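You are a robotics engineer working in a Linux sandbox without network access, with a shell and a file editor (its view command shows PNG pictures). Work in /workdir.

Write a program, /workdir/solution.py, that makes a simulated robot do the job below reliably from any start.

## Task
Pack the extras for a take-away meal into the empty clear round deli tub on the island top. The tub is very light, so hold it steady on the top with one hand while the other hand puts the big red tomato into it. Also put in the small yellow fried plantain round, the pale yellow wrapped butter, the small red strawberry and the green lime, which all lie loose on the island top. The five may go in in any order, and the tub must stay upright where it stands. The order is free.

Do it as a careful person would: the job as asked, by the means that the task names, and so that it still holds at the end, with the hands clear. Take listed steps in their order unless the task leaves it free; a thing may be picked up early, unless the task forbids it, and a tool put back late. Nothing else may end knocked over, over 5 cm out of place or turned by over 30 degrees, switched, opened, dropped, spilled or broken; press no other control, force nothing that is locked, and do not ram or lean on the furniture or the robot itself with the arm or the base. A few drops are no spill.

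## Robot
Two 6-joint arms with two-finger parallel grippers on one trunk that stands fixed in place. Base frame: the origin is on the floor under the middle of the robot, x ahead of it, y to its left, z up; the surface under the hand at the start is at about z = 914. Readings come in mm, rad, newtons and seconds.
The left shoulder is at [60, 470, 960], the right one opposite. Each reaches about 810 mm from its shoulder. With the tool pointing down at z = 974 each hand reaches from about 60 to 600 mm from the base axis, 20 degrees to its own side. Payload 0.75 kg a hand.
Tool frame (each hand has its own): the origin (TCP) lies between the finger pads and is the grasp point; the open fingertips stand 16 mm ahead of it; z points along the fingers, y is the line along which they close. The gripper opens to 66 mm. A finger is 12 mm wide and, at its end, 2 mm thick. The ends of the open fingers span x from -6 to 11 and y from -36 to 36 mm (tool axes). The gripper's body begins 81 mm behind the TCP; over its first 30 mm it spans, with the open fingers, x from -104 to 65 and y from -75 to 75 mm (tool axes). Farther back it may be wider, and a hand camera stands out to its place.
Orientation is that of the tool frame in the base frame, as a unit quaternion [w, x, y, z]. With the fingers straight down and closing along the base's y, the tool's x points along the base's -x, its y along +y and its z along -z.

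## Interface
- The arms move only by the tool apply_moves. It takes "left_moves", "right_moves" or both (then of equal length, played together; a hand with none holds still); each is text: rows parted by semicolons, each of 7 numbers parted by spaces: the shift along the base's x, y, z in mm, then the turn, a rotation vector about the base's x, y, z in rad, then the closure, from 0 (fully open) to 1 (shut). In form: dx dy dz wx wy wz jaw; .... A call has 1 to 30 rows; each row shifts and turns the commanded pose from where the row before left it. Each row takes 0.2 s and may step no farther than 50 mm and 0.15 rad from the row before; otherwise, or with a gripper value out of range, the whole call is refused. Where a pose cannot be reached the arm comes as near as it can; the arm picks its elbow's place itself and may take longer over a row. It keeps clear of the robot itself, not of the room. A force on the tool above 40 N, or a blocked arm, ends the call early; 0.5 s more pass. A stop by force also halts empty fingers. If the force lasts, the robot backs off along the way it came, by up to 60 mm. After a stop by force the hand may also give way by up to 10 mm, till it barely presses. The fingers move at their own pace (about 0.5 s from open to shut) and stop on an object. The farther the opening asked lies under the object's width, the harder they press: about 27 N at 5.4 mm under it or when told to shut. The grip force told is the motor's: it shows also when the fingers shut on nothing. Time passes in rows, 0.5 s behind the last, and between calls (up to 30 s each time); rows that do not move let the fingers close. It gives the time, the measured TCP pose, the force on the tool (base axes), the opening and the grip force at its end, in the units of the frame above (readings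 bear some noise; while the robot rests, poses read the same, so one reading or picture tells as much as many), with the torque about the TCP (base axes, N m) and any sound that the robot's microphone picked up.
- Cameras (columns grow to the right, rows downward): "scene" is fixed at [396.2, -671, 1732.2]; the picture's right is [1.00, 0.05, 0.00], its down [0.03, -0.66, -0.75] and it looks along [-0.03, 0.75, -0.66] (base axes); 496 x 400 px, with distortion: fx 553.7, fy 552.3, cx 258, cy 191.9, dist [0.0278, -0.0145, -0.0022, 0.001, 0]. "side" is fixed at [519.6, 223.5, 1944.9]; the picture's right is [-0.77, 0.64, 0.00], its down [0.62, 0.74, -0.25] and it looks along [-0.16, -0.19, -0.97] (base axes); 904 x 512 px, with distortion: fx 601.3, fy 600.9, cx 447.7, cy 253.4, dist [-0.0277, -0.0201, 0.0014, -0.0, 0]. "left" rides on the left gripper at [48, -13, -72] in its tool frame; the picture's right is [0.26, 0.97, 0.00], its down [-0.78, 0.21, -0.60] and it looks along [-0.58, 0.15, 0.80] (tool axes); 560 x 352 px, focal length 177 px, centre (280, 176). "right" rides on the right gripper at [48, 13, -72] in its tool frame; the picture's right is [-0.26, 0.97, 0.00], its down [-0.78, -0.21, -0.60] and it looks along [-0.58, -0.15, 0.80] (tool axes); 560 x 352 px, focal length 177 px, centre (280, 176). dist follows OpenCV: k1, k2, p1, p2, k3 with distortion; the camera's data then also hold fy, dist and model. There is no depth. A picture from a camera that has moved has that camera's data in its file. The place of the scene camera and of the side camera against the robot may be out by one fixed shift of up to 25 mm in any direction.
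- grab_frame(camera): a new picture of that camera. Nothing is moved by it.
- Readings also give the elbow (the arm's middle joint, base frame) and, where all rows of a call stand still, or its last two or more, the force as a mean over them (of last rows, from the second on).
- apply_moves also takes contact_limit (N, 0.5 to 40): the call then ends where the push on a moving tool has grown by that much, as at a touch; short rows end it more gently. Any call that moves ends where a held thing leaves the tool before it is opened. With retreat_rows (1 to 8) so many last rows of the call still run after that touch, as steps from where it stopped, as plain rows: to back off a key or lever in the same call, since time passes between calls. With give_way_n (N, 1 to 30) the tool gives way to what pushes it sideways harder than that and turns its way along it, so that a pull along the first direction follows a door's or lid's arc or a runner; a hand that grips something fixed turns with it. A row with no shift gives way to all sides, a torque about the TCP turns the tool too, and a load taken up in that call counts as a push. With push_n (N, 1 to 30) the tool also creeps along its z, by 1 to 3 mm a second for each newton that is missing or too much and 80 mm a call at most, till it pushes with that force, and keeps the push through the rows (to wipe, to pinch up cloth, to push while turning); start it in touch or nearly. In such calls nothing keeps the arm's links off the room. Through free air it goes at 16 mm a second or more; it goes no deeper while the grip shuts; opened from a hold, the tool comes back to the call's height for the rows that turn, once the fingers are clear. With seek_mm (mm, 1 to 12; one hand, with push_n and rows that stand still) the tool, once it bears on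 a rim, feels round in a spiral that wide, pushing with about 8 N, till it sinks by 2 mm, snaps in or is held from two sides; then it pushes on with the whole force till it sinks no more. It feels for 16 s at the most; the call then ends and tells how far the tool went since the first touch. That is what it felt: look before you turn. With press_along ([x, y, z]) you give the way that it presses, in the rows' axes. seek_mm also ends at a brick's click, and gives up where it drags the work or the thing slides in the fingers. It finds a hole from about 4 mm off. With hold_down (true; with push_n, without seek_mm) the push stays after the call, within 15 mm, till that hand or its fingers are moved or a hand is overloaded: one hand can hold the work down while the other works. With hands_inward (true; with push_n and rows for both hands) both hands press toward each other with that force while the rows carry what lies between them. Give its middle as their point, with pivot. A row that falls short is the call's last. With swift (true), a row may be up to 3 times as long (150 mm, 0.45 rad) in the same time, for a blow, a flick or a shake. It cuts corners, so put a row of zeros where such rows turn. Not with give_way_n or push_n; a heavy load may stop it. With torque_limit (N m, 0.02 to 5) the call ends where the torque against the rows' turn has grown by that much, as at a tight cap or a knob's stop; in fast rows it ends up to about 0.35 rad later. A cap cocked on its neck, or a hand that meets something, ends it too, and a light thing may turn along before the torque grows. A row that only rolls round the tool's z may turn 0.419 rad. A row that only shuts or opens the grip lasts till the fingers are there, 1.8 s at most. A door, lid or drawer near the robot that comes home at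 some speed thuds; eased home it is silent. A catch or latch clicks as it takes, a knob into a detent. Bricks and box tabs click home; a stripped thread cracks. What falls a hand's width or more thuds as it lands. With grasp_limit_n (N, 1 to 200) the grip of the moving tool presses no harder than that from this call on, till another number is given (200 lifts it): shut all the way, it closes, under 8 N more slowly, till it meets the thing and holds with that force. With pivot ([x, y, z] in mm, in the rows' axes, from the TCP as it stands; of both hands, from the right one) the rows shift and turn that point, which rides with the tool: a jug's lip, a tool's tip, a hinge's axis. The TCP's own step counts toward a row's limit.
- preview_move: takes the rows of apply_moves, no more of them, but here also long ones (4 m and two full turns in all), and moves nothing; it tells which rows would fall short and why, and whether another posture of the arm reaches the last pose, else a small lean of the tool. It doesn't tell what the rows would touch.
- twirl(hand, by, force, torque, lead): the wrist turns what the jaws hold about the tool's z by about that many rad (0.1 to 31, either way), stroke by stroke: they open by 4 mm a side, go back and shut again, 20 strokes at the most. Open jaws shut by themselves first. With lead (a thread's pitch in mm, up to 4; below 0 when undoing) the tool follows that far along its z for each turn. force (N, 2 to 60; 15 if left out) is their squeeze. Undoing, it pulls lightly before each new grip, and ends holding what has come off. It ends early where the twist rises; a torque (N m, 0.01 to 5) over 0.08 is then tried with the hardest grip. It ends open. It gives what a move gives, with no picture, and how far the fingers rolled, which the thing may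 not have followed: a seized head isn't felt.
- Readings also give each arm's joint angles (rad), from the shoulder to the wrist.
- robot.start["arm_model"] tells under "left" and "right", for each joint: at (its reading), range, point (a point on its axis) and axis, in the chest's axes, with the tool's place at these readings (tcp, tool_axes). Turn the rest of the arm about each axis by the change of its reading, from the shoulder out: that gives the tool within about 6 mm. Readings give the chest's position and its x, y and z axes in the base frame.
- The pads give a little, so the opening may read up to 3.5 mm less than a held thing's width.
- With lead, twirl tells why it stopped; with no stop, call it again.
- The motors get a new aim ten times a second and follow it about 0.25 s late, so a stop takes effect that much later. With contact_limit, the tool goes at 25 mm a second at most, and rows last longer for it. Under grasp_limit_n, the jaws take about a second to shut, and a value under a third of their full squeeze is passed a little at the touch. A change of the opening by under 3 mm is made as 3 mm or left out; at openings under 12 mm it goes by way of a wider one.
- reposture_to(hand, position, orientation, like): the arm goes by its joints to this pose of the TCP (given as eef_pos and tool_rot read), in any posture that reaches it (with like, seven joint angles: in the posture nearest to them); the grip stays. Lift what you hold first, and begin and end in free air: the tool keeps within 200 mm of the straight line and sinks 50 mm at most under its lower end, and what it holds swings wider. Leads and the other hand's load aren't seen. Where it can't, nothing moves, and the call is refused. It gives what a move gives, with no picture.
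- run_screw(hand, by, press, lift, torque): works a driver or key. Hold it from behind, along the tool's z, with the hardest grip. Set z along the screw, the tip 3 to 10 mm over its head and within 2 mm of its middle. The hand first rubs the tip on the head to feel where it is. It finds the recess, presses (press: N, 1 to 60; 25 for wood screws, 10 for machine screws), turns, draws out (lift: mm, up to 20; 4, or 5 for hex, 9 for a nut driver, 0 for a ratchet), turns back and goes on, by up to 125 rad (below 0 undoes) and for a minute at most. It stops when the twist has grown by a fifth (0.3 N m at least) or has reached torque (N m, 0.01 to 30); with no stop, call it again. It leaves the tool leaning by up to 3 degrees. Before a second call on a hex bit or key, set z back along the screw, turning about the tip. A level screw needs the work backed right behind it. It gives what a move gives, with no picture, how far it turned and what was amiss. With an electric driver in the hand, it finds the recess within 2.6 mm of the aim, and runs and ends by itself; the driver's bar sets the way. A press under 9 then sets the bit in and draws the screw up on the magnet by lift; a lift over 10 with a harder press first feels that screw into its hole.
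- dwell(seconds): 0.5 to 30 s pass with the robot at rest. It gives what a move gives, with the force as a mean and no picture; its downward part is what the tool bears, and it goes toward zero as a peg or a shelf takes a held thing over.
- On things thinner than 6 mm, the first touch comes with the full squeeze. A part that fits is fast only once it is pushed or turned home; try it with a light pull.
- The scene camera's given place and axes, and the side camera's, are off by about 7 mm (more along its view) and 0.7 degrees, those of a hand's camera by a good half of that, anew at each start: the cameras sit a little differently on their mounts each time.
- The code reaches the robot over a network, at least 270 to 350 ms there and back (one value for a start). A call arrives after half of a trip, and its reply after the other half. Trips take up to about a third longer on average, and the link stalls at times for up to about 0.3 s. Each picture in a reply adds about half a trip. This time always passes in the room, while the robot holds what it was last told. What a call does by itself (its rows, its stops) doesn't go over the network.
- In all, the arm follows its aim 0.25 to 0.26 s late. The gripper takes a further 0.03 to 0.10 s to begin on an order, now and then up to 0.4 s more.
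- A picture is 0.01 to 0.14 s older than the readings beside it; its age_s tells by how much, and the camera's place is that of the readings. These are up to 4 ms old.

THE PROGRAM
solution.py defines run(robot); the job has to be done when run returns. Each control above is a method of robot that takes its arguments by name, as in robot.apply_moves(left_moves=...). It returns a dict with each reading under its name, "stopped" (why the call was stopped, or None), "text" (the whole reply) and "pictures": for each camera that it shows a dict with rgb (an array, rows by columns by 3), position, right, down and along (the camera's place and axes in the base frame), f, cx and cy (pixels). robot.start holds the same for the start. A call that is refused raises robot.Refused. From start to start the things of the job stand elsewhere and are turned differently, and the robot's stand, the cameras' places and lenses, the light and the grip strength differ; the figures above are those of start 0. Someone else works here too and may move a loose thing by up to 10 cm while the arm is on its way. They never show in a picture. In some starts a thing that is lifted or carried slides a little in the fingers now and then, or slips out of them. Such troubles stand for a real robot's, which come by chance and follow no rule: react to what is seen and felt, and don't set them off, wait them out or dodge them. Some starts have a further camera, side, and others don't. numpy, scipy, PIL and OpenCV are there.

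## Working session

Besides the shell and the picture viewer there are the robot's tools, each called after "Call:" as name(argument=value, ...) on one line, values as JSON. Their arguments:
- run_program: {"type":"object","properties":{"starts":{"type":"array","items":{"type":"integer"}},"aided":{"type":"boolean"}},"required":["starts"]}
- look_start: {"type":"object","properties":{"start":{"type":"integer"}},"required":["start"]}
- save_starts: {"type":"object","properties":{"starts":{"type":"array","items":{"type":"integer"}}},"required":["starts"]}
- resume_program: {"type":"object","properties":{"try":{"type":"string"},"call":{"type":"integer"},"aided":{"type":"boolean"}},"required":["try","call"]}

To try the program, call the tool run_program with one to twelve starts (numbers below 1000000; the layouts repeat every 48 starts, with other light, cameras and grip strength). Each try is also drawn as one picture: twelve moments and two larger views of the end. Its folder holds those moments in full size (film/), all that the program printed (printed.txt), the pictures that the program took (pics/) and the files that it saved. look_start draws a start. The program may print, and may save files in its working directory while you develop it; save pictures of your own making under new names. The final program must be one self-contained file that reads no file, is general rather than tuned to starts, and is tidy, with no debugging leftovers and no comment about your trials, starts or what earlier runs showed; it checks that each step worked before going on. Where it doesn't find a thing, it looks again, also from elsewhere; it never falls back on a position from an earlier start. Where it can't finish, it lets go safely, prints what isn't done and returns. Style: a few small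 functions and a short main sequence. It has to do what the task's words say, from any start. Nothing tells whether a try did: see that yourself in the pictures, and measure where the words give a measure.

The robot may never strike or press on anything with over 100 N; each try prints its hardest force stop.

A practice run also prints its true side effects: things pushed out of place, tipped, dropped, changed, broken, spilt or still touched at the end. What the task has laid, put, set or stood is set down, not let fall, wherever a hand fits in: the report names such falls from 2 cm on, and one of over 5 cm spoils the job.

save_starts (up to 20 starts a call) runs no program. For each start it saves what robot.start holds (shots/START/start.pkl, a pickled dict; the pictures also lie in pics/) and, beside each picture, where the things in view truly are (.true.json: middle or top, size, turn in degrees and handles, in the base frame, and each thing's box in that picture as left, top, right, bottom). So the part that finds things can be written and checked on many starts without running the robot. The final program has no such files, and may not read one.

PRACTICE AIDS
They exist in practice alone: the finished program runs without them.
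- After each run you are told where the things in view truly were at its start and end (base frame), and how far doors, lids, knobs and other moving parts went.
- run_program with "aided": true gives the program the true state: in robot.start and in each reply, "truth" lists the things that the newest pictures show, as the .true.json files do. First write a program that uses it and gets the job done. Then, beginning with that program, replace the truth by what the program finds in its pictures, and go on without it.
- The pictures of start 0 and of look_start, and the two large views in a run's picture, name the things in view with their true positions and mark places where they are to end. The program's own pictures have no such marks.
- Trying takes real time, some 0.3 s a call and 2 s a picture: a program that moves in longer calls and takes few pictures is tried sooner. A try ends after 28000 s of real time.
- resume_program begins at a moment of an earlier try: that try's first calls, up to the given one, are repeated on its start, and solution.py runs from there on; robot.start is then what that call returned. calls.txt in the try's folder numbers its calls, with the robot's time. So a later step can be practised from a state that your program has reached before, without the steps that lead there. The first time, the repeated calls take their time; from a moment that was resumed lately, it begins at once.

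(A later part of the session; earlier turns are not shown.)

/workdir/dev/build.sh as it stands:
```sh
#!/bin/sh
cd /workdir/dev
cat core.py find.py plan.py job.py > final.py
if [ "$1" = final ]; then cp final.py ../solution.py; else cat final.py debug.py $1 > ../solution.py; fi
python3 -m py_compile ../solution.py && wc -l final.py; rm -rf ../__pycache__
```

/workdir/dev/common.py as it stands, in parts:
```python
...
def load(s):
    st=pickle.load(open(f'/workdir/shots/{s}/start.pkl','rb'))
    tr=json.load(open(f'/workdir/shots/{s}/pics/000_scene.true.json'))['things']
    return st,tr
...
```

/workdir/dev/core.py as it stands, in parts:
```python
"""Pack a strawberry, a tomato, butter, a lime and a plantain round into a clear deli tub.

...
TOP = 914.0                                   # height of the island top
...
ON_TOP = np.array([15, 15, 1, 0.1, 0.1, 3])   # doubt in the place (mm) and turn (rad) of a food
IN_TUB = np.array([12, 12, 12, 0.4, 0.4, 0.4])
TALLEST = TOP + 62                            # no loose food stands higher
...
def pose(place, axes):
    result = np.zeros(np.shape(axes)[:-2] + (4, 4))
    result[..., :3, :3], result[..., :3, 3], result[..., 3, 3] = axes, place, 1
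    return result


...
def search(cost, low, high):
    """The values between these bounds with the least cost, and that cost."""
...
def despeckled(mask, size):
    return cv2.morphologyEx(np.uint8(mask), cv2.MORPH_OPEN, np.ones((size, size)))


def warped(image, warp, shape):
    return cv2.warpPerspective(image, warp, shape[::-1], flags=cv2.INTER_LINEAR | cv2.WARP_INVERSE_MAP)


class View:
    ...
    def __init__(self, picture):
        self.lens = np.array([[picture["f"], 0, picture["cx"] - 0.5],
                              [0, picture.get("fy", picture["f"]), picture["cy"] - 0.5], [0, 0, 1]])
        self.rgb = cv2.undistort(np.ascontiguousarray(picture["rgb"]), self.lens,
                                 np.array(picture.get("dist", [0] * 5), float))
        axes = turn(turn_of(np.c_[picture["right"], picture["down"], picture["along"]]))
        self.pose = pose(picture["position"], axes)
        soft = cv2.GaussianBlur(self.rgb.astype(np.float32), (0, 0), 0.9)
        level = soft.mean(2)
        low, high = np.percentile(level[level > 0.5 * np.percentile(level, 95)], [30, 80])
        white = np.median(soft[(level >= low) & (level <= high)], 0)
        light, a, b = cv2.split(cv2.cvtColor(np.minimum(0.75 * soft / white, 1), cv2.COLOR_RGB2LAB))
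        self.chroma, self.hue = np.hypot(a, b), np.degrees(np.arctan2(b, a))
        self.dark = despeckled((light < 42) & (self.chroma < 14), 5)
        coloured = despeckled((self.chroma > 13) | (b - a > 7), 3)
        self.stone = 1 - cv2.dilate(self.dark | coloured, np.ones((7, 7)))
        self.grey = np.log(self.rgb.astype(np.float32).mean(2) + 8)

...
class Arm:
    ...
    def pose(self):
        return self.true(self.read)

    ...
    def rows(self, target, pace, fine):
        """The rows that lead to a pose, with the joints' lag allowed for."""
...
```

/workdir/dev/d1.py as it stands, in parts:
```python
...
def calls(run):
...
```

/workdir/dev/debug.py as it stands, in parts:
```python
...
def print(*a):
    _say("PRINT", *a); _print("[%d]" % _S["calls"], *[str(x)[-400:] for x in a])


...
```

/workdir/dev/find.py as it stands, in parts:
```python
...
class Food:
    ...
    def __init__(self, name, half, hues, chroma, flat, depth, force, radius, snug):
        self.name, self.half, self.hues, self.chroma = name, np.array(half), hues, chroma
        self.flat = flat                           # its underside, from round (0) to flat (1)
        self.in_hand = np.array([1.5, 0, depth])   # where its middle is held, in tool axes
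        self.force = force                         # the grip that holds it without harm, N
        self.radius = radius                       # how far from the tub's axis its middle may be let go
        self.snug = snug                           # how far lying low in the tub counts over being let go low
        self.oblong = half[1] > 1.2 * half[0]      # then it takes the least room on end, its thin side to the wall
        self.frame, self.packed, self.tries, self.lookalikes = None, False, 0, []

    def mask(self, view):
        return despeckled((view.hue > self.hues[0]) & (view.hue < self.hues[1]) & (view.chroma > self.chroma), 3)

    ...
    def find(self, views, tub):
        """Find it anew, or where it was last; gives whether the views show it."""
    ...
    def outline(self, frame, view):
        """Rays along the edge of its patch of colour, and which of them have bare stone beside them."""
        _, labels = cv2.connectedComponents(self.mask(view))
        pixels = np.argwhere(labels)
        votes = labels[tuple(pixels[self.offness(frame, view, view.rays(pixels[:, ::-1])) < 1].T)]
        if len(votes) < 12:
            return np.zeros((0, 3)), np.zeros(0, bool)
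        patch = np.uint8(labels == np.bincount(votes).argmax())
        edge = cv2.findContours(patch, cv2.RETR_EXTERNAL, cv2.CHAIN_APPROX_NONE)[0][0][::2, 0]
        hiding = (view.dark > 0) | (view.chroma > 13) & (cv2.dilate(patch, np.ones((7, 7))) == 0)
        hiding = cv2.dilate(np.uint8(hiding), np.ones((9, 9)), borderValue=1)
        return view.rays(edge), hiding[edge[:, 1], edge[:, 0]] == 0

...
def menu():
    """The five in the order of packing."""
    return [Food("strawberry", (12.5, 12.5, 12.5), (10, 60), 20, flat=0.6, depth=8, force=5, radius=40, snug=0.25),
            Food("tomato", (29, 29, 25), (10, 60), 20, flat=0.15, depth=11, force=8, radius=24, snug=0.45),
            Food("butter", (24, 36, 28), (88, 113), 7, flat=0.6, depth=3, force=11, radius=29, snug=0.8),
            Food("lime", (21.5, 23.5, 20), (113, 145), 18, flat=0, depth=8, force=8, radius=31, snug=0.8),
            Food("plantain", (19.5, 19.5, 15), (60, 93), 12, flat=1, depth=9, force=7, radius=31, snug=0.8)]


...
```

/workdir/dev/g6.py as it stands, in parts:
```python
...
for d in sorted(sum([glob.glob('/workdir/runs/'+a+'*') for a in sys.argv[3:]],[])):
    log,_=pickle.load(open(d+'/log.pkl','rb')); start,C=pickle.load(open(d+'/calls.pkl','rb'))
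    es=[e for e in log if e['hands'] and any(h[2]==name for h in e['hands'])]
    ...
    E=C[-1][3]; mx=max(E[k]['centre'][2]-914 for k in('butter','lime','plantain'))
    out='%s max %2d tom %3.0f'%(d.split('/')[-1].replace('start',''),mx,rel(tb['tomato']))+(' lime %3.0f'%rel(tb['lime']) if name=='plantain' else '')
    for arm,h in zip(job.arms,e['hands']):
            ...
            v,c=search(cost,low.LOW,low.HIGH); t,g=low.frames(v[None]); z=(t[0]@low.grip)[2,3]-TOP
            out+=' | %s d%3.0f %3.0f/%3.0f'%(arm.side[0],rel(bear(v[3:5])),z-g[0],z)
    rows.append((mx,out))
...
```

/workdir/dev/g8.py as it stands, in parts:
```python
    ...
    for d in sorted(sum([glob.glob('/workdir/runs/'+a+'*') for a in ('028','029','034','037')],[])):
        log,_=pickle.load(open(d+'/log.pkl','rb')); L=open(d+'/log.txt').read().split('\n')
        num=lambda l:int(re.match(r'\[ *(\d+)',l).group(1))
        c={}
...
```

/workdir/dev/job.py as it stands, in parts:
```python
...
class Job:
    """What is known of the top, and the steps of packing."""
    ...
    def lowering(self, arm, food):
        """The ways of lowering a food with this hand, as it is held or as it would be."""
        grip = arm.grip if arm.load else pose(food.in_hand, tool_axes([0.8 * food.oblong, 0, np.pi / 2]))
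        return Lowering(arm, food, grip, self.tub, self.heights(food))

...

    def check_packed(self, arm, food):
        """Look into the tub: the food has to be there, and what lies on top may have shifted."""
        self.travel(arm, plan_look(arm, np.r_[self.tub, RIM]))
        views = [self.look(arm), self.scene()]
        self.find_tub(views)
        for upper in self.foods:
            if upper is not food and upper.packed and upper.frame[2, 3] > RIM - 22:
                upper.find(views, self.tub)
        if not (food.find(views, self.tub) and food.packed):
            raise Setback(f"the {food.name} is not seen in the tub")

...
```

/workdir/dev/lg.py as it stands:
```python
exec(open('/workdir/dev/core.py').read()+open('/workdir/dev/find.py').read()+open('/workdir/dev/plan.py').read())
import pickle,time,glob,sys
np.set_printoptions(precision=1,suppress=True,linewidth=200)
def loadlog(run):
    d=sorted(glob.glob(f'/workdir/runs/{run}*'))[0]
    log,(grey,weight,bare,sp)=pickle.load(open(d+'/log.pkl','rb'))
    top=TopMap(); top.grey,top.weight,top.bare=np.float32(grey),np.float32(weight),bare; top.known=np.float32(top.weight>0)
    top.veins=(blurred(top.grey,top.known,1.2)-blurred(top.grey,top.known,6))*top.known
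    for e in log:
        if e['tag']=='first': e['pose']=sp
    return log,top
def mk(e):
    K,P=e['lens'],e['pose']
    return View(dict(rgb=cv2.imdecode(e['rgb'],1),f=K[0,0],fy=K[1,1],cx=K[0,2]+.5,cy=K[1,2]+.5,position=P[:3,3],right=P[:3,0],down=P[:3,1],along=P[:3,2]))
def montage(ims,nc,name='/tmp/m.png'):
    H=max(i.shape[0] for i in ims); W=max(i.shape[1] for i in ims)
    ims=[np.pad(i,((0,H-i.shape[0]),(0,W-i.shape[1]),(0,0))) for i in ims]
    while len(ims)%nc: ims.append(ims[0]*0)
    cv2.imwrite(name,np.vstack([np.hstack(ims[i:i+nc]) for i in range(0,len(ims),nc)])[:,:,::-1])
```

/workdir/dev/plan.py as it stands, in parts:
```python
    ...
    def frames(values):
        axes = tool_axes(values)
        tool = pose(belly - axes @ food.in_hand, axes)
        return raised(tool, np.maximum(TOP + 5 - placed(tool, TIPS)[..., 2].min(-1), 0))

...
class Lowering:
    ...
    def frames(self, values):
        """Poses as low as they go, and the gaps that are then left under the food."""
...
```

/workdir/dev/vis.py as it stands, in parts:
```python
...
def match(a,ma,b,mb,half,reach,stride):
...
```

View /tmp/m.png

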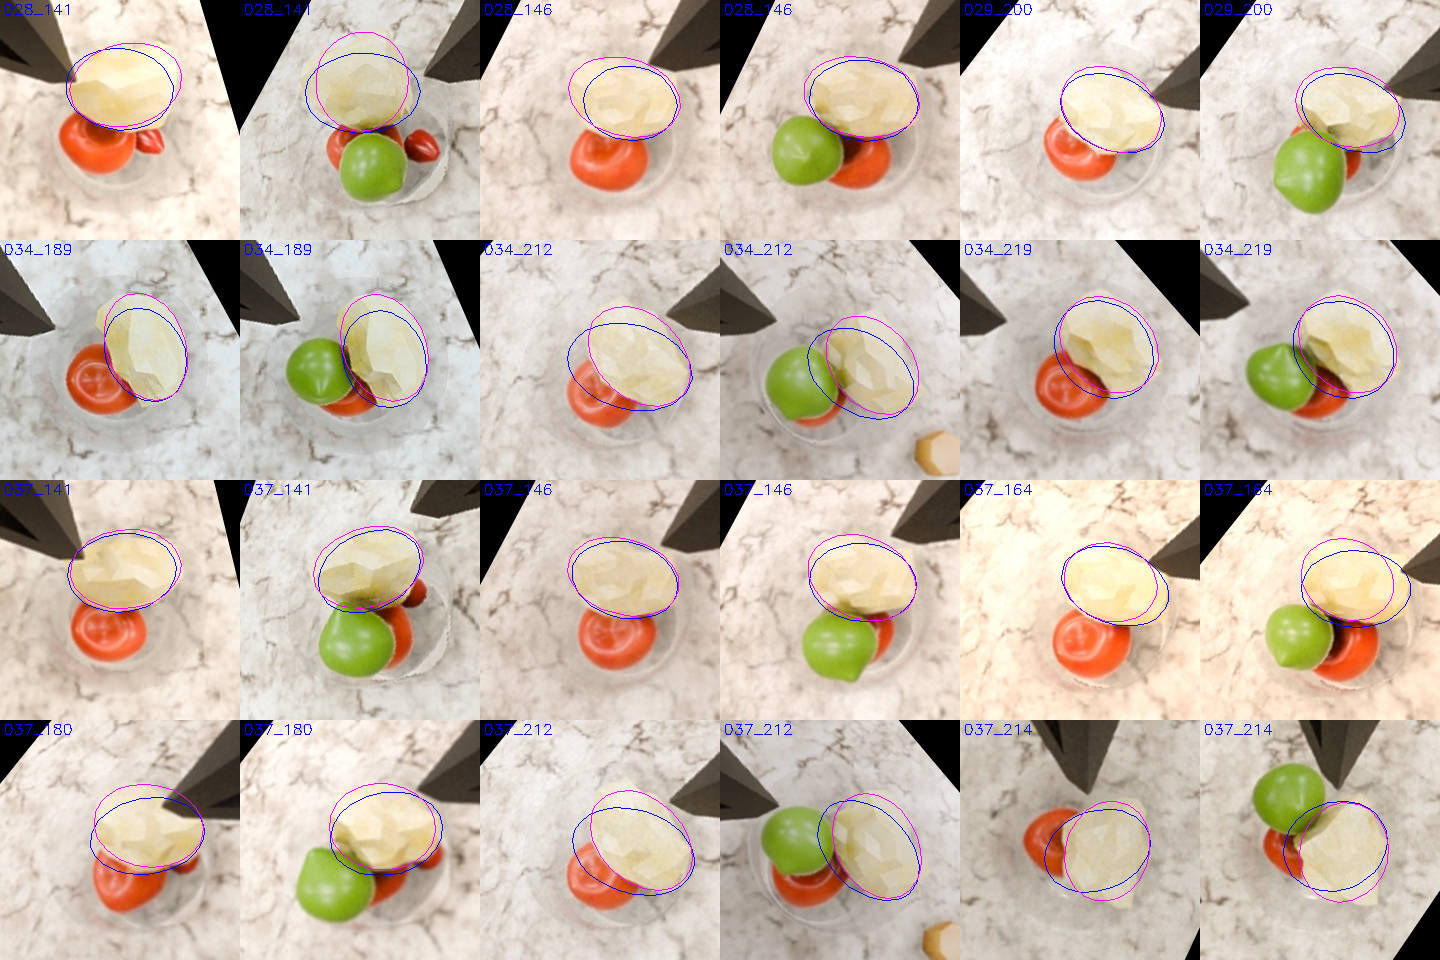

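```bash
cd /workdir/dev; python3 - <<'E'
import re
s=open('core.py').read()
s=s.replace("IN_TUB = np.array([12, 12, 12, 0.4, 0.4, 0.4])","IN_TUB = np.array([12, 12, 12, 0.8, 0.8, 0.8])")
s=s.replace("""        coloured = despeckled((self.chroma > 13) | (b - a > 7), 3)
""","""        self.cream = despeckled((b - a > 4.5) & (self.hue > 88) & (self.chroma < 13) & ~grown(self.dark, 5), 3)
        coloured = despeckled((self.chroma > 13) | (b - a > 7), 3)
""")
s=s.replace("self.stone = 1 - cv2.dilate(self.dark | coloured, np.ones((7, 7)))","self.stone = np.uint8(~grown(self.dark | coloured, 7))")
s=s.replace('''def warped(image''','''def grown(mask, size):
    return cv2.dilate(mask, np.ones((size, size))) > 0


def warped(image''',1)
open('core.py','w').write(s)
s=open('find.py').read()
s=s.replace("""        _, labels = cv2.connectedComponents(self.mask(view))
        pixels = np.argwhere(labels)""","""        _, labels = cv2.connectedComponents(self.mask(view) | view.cream & self.pale)
        pixels = np.argwhere(labels)""")
s=s.replace("""        hiding = (view.dark > 0) | (view.chroma > 13) & (cv2.dilate(patch, np.ones((7, 7))) == 0)
        hiding = cv2.dilate(np.uint8(hiding), np.ones((9, 9)), borderValue=1)
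""","""        beneath = self.packed & (view.hue < 60)   # the red foods lie lowest in the tub
        hiding = view.dark | (view.chroma > 13) & ~beneath & ~grown(patch, 7)
        hiding = cv2.dilate(hiding, np.ones((9, 9)), borderValue=1)
""")
s=s.replace('"""Rays along the edge of its patch of colour, and which of them have bare stone beside them."""','"""Rays along the edge of its patch of colour, and which of them have nothing beside them that may hide it."""')
s=s.replace("""        self.frame, self.packed, self.tries""","""        self.pale = chroma < 10                    # then its brightest faces show hardly any colour
        self.frame, self.packed, self.tries""")
open('find.py','w').write(s)
E
cat > g9.py <<'E'
# replay: refit from the logged looks, then plan the next release with the logged hand and grip
exec(open('lg.py').read()); exec(open('job.py').read())
import re
class R: pass
name=sys.argv[1]; pulls=eval(sys.argv[2]); rows=[]
bear=lambda p:np.degrees(np.arctan2(p[1],p[0]))
for d in sorted(sum([glob.glob('/workdir/runs/'+a+'*') for a in sys.argv[3:]],[])):
    log,_=pickle.load(open(d+'/log.pkl','rb')); start,C=pickle.load(open(d+'/calls.pkl','rb')); L=open(d+'/log.txt').read().split('\n')
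    num=lambda l:int(re.match(r'\[ *(\d+)',l).group(1))
    es=[e for e in log if e['hands'] and any(h[2]==name for h in e['hands'])]
    if not es: continue
    e=es[-1]
    r=R(); r.start=start; job=Job(r); job.tub=e['tub']
    for f in job.foods: f.frame,f.packed=e['foods'][f.name]
    if not all(f.packed for f in job.foods[:3]): continue
    food=[f for f in job.foods if f.name==name][0]; B=job.foods[2]; old=B.frame.copy(); rel_frame=None
    for n in [num(l) for l in L if 'check_packed' in l and l.split()[-1] in('butter','lime') and num(l)<e['call']]:
        k=[i for i,x in enumerate(log) if x['call']>n and x['tag']!='scene'][0]; tub=log[k+2]['tub']
        B.frame,B.packed=log[k]['foods']['butter'][0].copy(),True
        if rel_frame is None: B.frame[:2,3]+=tub-log[k]['tub']
        else: B.frame=rel_frame.copy(); B.frame[:2,3]+=tub
        B.find([mk(log[k]),mk(log[k+1])],tub); rel_frame=B.frame.copy(); rel_frame[:2,3]-=tub
    new=old if rel_frame is None else pose(rel_frame[:3,3]+[*job.tub,0],rel_frame[:3,:3])
    T=e['truth']; tt=np.array(T['deli tub']['centre'][:2]); tb={k:bear(np.array(T[k]['centre'][:2])-tt) for k in('butter','lime','tomato')}
    s=np.sign((tb['tomato']-tb['butter'])%360-180); rel=lambda b:s*(b-tb['butter'])%360
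    E=C[-1][3]; mx=max(E[k]['centre'][2]-914 for k in('butter','lime','plantain'))
    out='%s max %2d tom %3.0f'%(d.split('/')[-1].replace('start',''),mx,rel(tb['tomato']))+(' lime %3.0f'%rel(tb['lime']) if name=='plantain' else '')
    for arm,h in zip(job.arms,e['hands']):
        if not h[2]: continue
        arm.load,arm.grip=food,h[3]
        for p,B.frame in [(0,old)]+[(p,new) for p in pulls]:
            low=job.lowering(arm,food); tom=job.foods[1].frame[:2,3]
            def cost(v):
                t,g=low.frames(v); return low.cost(v)+p*np.linalg.norm((t@low.grip)[:,:2,3]-tom,axis=1)
            v,c=search(cost,low.LOW,low.HIGH); t,g=low.frames(v[None]); z=(t[0]@low.grip)[2,3]-TOP
            out+=' | %s d%3.0f %3.0f/%3.0f'%(arm.side[0],rel(bear(v[3:5])),z-g[0],z)
    rows.append((mx,out))
for r in sorted(rows): print(r[1])
E
(python3 g9.py plantain "[0,0.5]" 028 029 034 037 > /tmp/p.txt &  python3 g9.py lime "[0,-0.5]" 028 029 034 037 > /tmp/l.txt; wait); paste /tmp/p.txt <(cut -c24- /tmp/l.txt)
```

```text
028_143 max 66 tom 183 lime 146 | r d242  73/ 95 | r d244  83/ 87 | r d242  83/ 88	| r d228  69/ 90 | r d204  72/ 82 | r d212  70/ 88
028_140 max 68 tom 185 lime 108 | l d206  75/ 93 | l d213  71/ 78 | l d212  72/ 78	| r d133  73/ 96 | r d129  73/ 94 | r d123  71/ 97
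029_207 max 69 tom 228 lime 152 | l d240  69/ 84 | l d247  68/ 81 | l d247  68/ 81	| r d149  68/ 83 | r d152  69/ 87 | r d139  67/ 87
037_200 max 70 tom 214 lime 127 | l d216  76/ 87 | l d210  79/ 90 | l d214  78/ 92	| r d118  68/ 98 | r d118  67/ 98 | r d113  67/ 98
029_192 max 72 tom 184 lime 129 | l d227  80/ 89 | l d234  77/ 91 | l d230  74/ 97	| l d131  71/ 73 | l d131  71/ 73 | l d115  69/ 92
034_260 max 72 tom 204 lime 220 | l d131  89/ 97 | l d146  93/ 97 | l d149  93/ 97	| r d133  78/ 98 | r d133  98/101 | r d131  99/101
037_148 max 72 tom 201 lime 174 | l d248  89/ 92 | l d248  92/ 94 | l d246  89/ 93	| r d195  72/ 91 | r d161  70/ 83 | r d163  71/ 85
034_180 max 73 tom 240 lime 158 | l d264  81/ 94 | l d263  88/ 96 | l d263  86/ 97	| l d153  74/ 80 | l d154  74/ 77 | l d136  71/ 83
034_200 max 73 tom 215 lime 211 | l d123  75/ 95 | l d125  74/ 93 | l d125  74/ 93	| r d245  77/ 84 | r d234  78/ 88 | r d141  74/ 93
028_142 max 74 tom 188 lime 208 | r d111  76/ 91 | r d108  77/ 93 | r d107  78/ 93	| l d202  71/ 76 | l d217  70/ 76 | l d217  70/ 77
034_196 max 74 tom 218 lime 169 | r d252  82/ 94 | r d257  79/ 96 | r d257  81/ 95	| r d151  72/ 78 | r d150  72/ 77 | r d151  72/ 82
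028_147 max 75 tom 194 lime 146 | l d240  71/ 74 | l d238  71/ 74 | l d236  72/ 74	| r d129  78/ 85 | r d133  78/ 85 | r d127  79/ 85
029_185 max 75 tom 196 lime 143 | l d235  72/ 83 | l d238  71/ 75 | l d237  71/ 74	| l d137  73/ 79 | l d143  74/ 76 | l d137  74/ 78
029_194 max 76 tom 229 lime 191 | l d273  92/ 96 | l d270  88/ 95 | l d270  89/ 95	| r d148  66/ 83 | r d151  66/ 81 | r d142  65/ 83
029_209 max 76 tom 219 lime 157 | l d259  75/ 92 | l d262  68/ 86 | l d256  69/ 95	| l d142  68/ 70 | l d145  68/ 73 | l d142  68/ 73
028_159 max 77 tom 211 lime 163 | l d249  71/ 86 | l d245  73/ 85 | l d244  75/ 85	| r d146  67/ 89 | r d148  62/ 86 | r d145  63/ 87
034_170 max 77 tom 231 lime 164 | r d267  89/ 93 | r d267  91/ 93 | r d267  92/ 94	| r d176  71/ 79 | r d177  71/ 79 | r d178  71/ 78
037_189 max 77 tom 261 lime 162 | l d241  78/ 97 | l d235  87/ 97 | l d236  90/ 93	| r d176  73/ 87 | r d161  70/ 86 | r d155  69/ 87
028_161 max 78 tom 222 lime 168 | l d262  84/ 94 | l d259  85/ 94 | l d259  85/ 92	| l d165  74/ 76 | l d170  74/ 76 | l d161  74/ 76
029_175 max 78 tom 216 lime 140 | l d245  74/ 93 | l d246  76/ 84 | l d248  76/ 94	| r d154  71/ 83 | r d151  71/ 85 | r d153  71/ 83
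037_260 max 78 tom 197 lime 115 | l d217  67/ 95 | l d230  68/ 82 | l d216  67/ 97	| r d126  68/ 97 | r d122  68/100 | r d120  67/100
037_152 max 79 tom 237 lime 162 | l d228  93/ 95 | l d250  94/ 97 | l d251  95/ 97	| r d145  67/ 94 | r d143  67/ 94 | r d138  68/ 90
028_144 max 81 tom 224 lime 156 | l d240  89/ 94 | l d247  84/ 90 | l d243  83/ 92	| l d158  70/ 81 | l d160  71/ 79 | l d155  70/ 83
029_189 max 81 tom 186 lime 220 | l d140  82/ 90 | l d132  72/ 97 | l d132  73/ 95	| l d197  77/ 95 | l d241  70/ 77 | l d249  69/ 92
037_141 max 81 tom 216 lime 197 | l d122  94/ 96 | l d125  96/ 98 | l d125  96/ 98	| r d156  72/ 86 | r d154  72/ 86 | r d152  72/ 88
037_192 max 81 tom 182 lime 125 | l d214  80/ 93 | l d214  79/ 96 | l d213  79/ 97	| l d202  78/ 80 | l d204  78/ 80 | l d175  78/ 80
034_214 max 82 tom 217 lime 153 | l d251  81/ 83 | l d252  85/ 87 | l d259  85/ 94	| r d160  75/ 85 | r d140  72/ 85 | r d136  72/ 87
037_146 max 82 tom 217 lime 213 | r d134  86/ 89 | r d134  84/ 92 | r d134  84/ 93	| r d229  72/ 85 | r d237  72/ 84 | r d158  71/ 92
028_152 max 83 tom 194 lime 205 | l d128  86/ 92 | l d130  86/ 92 | l d130  85/ 92	| r d191  80/ 95 | r d191  79/ 96 | r d202  79/ 99
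028_148 max 84 tom 192 lime 232 | l d155  75/ 92 | l d146  70/ 97 | l d146  70/ 97	| r d226  72/ 86 | r d233  71/ 89 | r d244  69/ 89
028_164 max 84 tom 189 lime 137 | l d234  74/ 85 | l d236  74/ 84 | l d234  75/ 83	| r d145  75/ 86 | r d145  75/ 86 | r d139  74/ 87
029_200 max 86 tom 190 lime 231 | l d146  72/ 93 | l d140  79/ 89 | l d141  80/ 87	| r d252  73/ 85 | r d227  72/ 99 | r d224  72/ 99
028_141 max 87 tom 250 lime 183 | l d113  89/ 91 | l d247  89/ 96 | l d247  89/ 96	| r d138  83/ 85 | r d147  84/ 87 | r d148  84/ 86
028_146 max 87 tom 207 lime 170 | l d258  84/ 95 | l d258  88/ 93 | l d257  87/ 93	| r d151  68/ 89 | r d171  70/ 90 | r d163  70/ 90
037_180 max 87 tom 188 lime 143 | l d225  90/ 94 | l d229  97/ 99 | l d228  97/ 99	| r d226  87/ 94 | r d196  87/ 99 | r d202  87/ 99
037_214 max 87 tom 200 lime 152 | l d242  93/ 95 | l d234  89/ 91 | l d237  90/ 92	| l d135  81/ 83 | l d184  74/ 95 | l d175  73/ 95
029_180 max 88 tom 352 lime 180 | l d111 104/106 | l d104 102/104 | l d270 104/106	| r d189  75/ 88 | r d196  98/100 | r d183  98/100
034_219 max 89 tom 221 lime 177 | l d117 103/105 | l d245 100/102 | l d245 100/102	| l d185  85/ 87 | l d165  82/ 84 | l d155  81/ 83
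037_212 max 89 tom 218 lime 185 | l d121  98/100 | l d279 100/102 | l d279 100/102	| l d189  93/ 96 | l d186  74/ 86 | l d170  74/ 83
034_189 max 90 tom 213 lime 177 | l d111  92/ 95 | l d252  95/ 97 | l d251  95/ 97	| l d163  71/ 95 | l d187  73/ 79 | l d228  71/ 95
034_192 max 90 tom 215 lime 225 | l d144  76/ 96 | l d144  89/ 95 | l d148  89/ 96	| l d193  70/ 90 | l d193  70/ 90 | l d187  70/ 89
034_212 max 90 tom 209 lime 213 | l d128  94/ 96 | l d130  97/ 99 | l d146  96/ 99	| l d189 100/102 | l d244  74/ 81 | l d247  74/ 82
037_164 max 95 tom 205 lime 175 | l d 93  85/ 97 | l d 97  87/ 96 | l d 97  88/ 96	| r d248  71/ 84 | r d238  71/ 92 | r d240  71/ 95
029_196 max 213 tom 326 lime 150 | r d254  70/ 86 | r d266  70/ 79 | r d271  71/ 79	 | r d148  67/ 83 | r d145  64/ 98 | r d145  65/ 97
```

```bash
cd /workdir/dev; ./build.sh; df -h /workdir | tail -1; du -sh ../runs; awk 'length>120' final.py
```

```text
1173 final.py
/dev/vda        252G  8.5G   73G  11% /
6.5G	../runs
```

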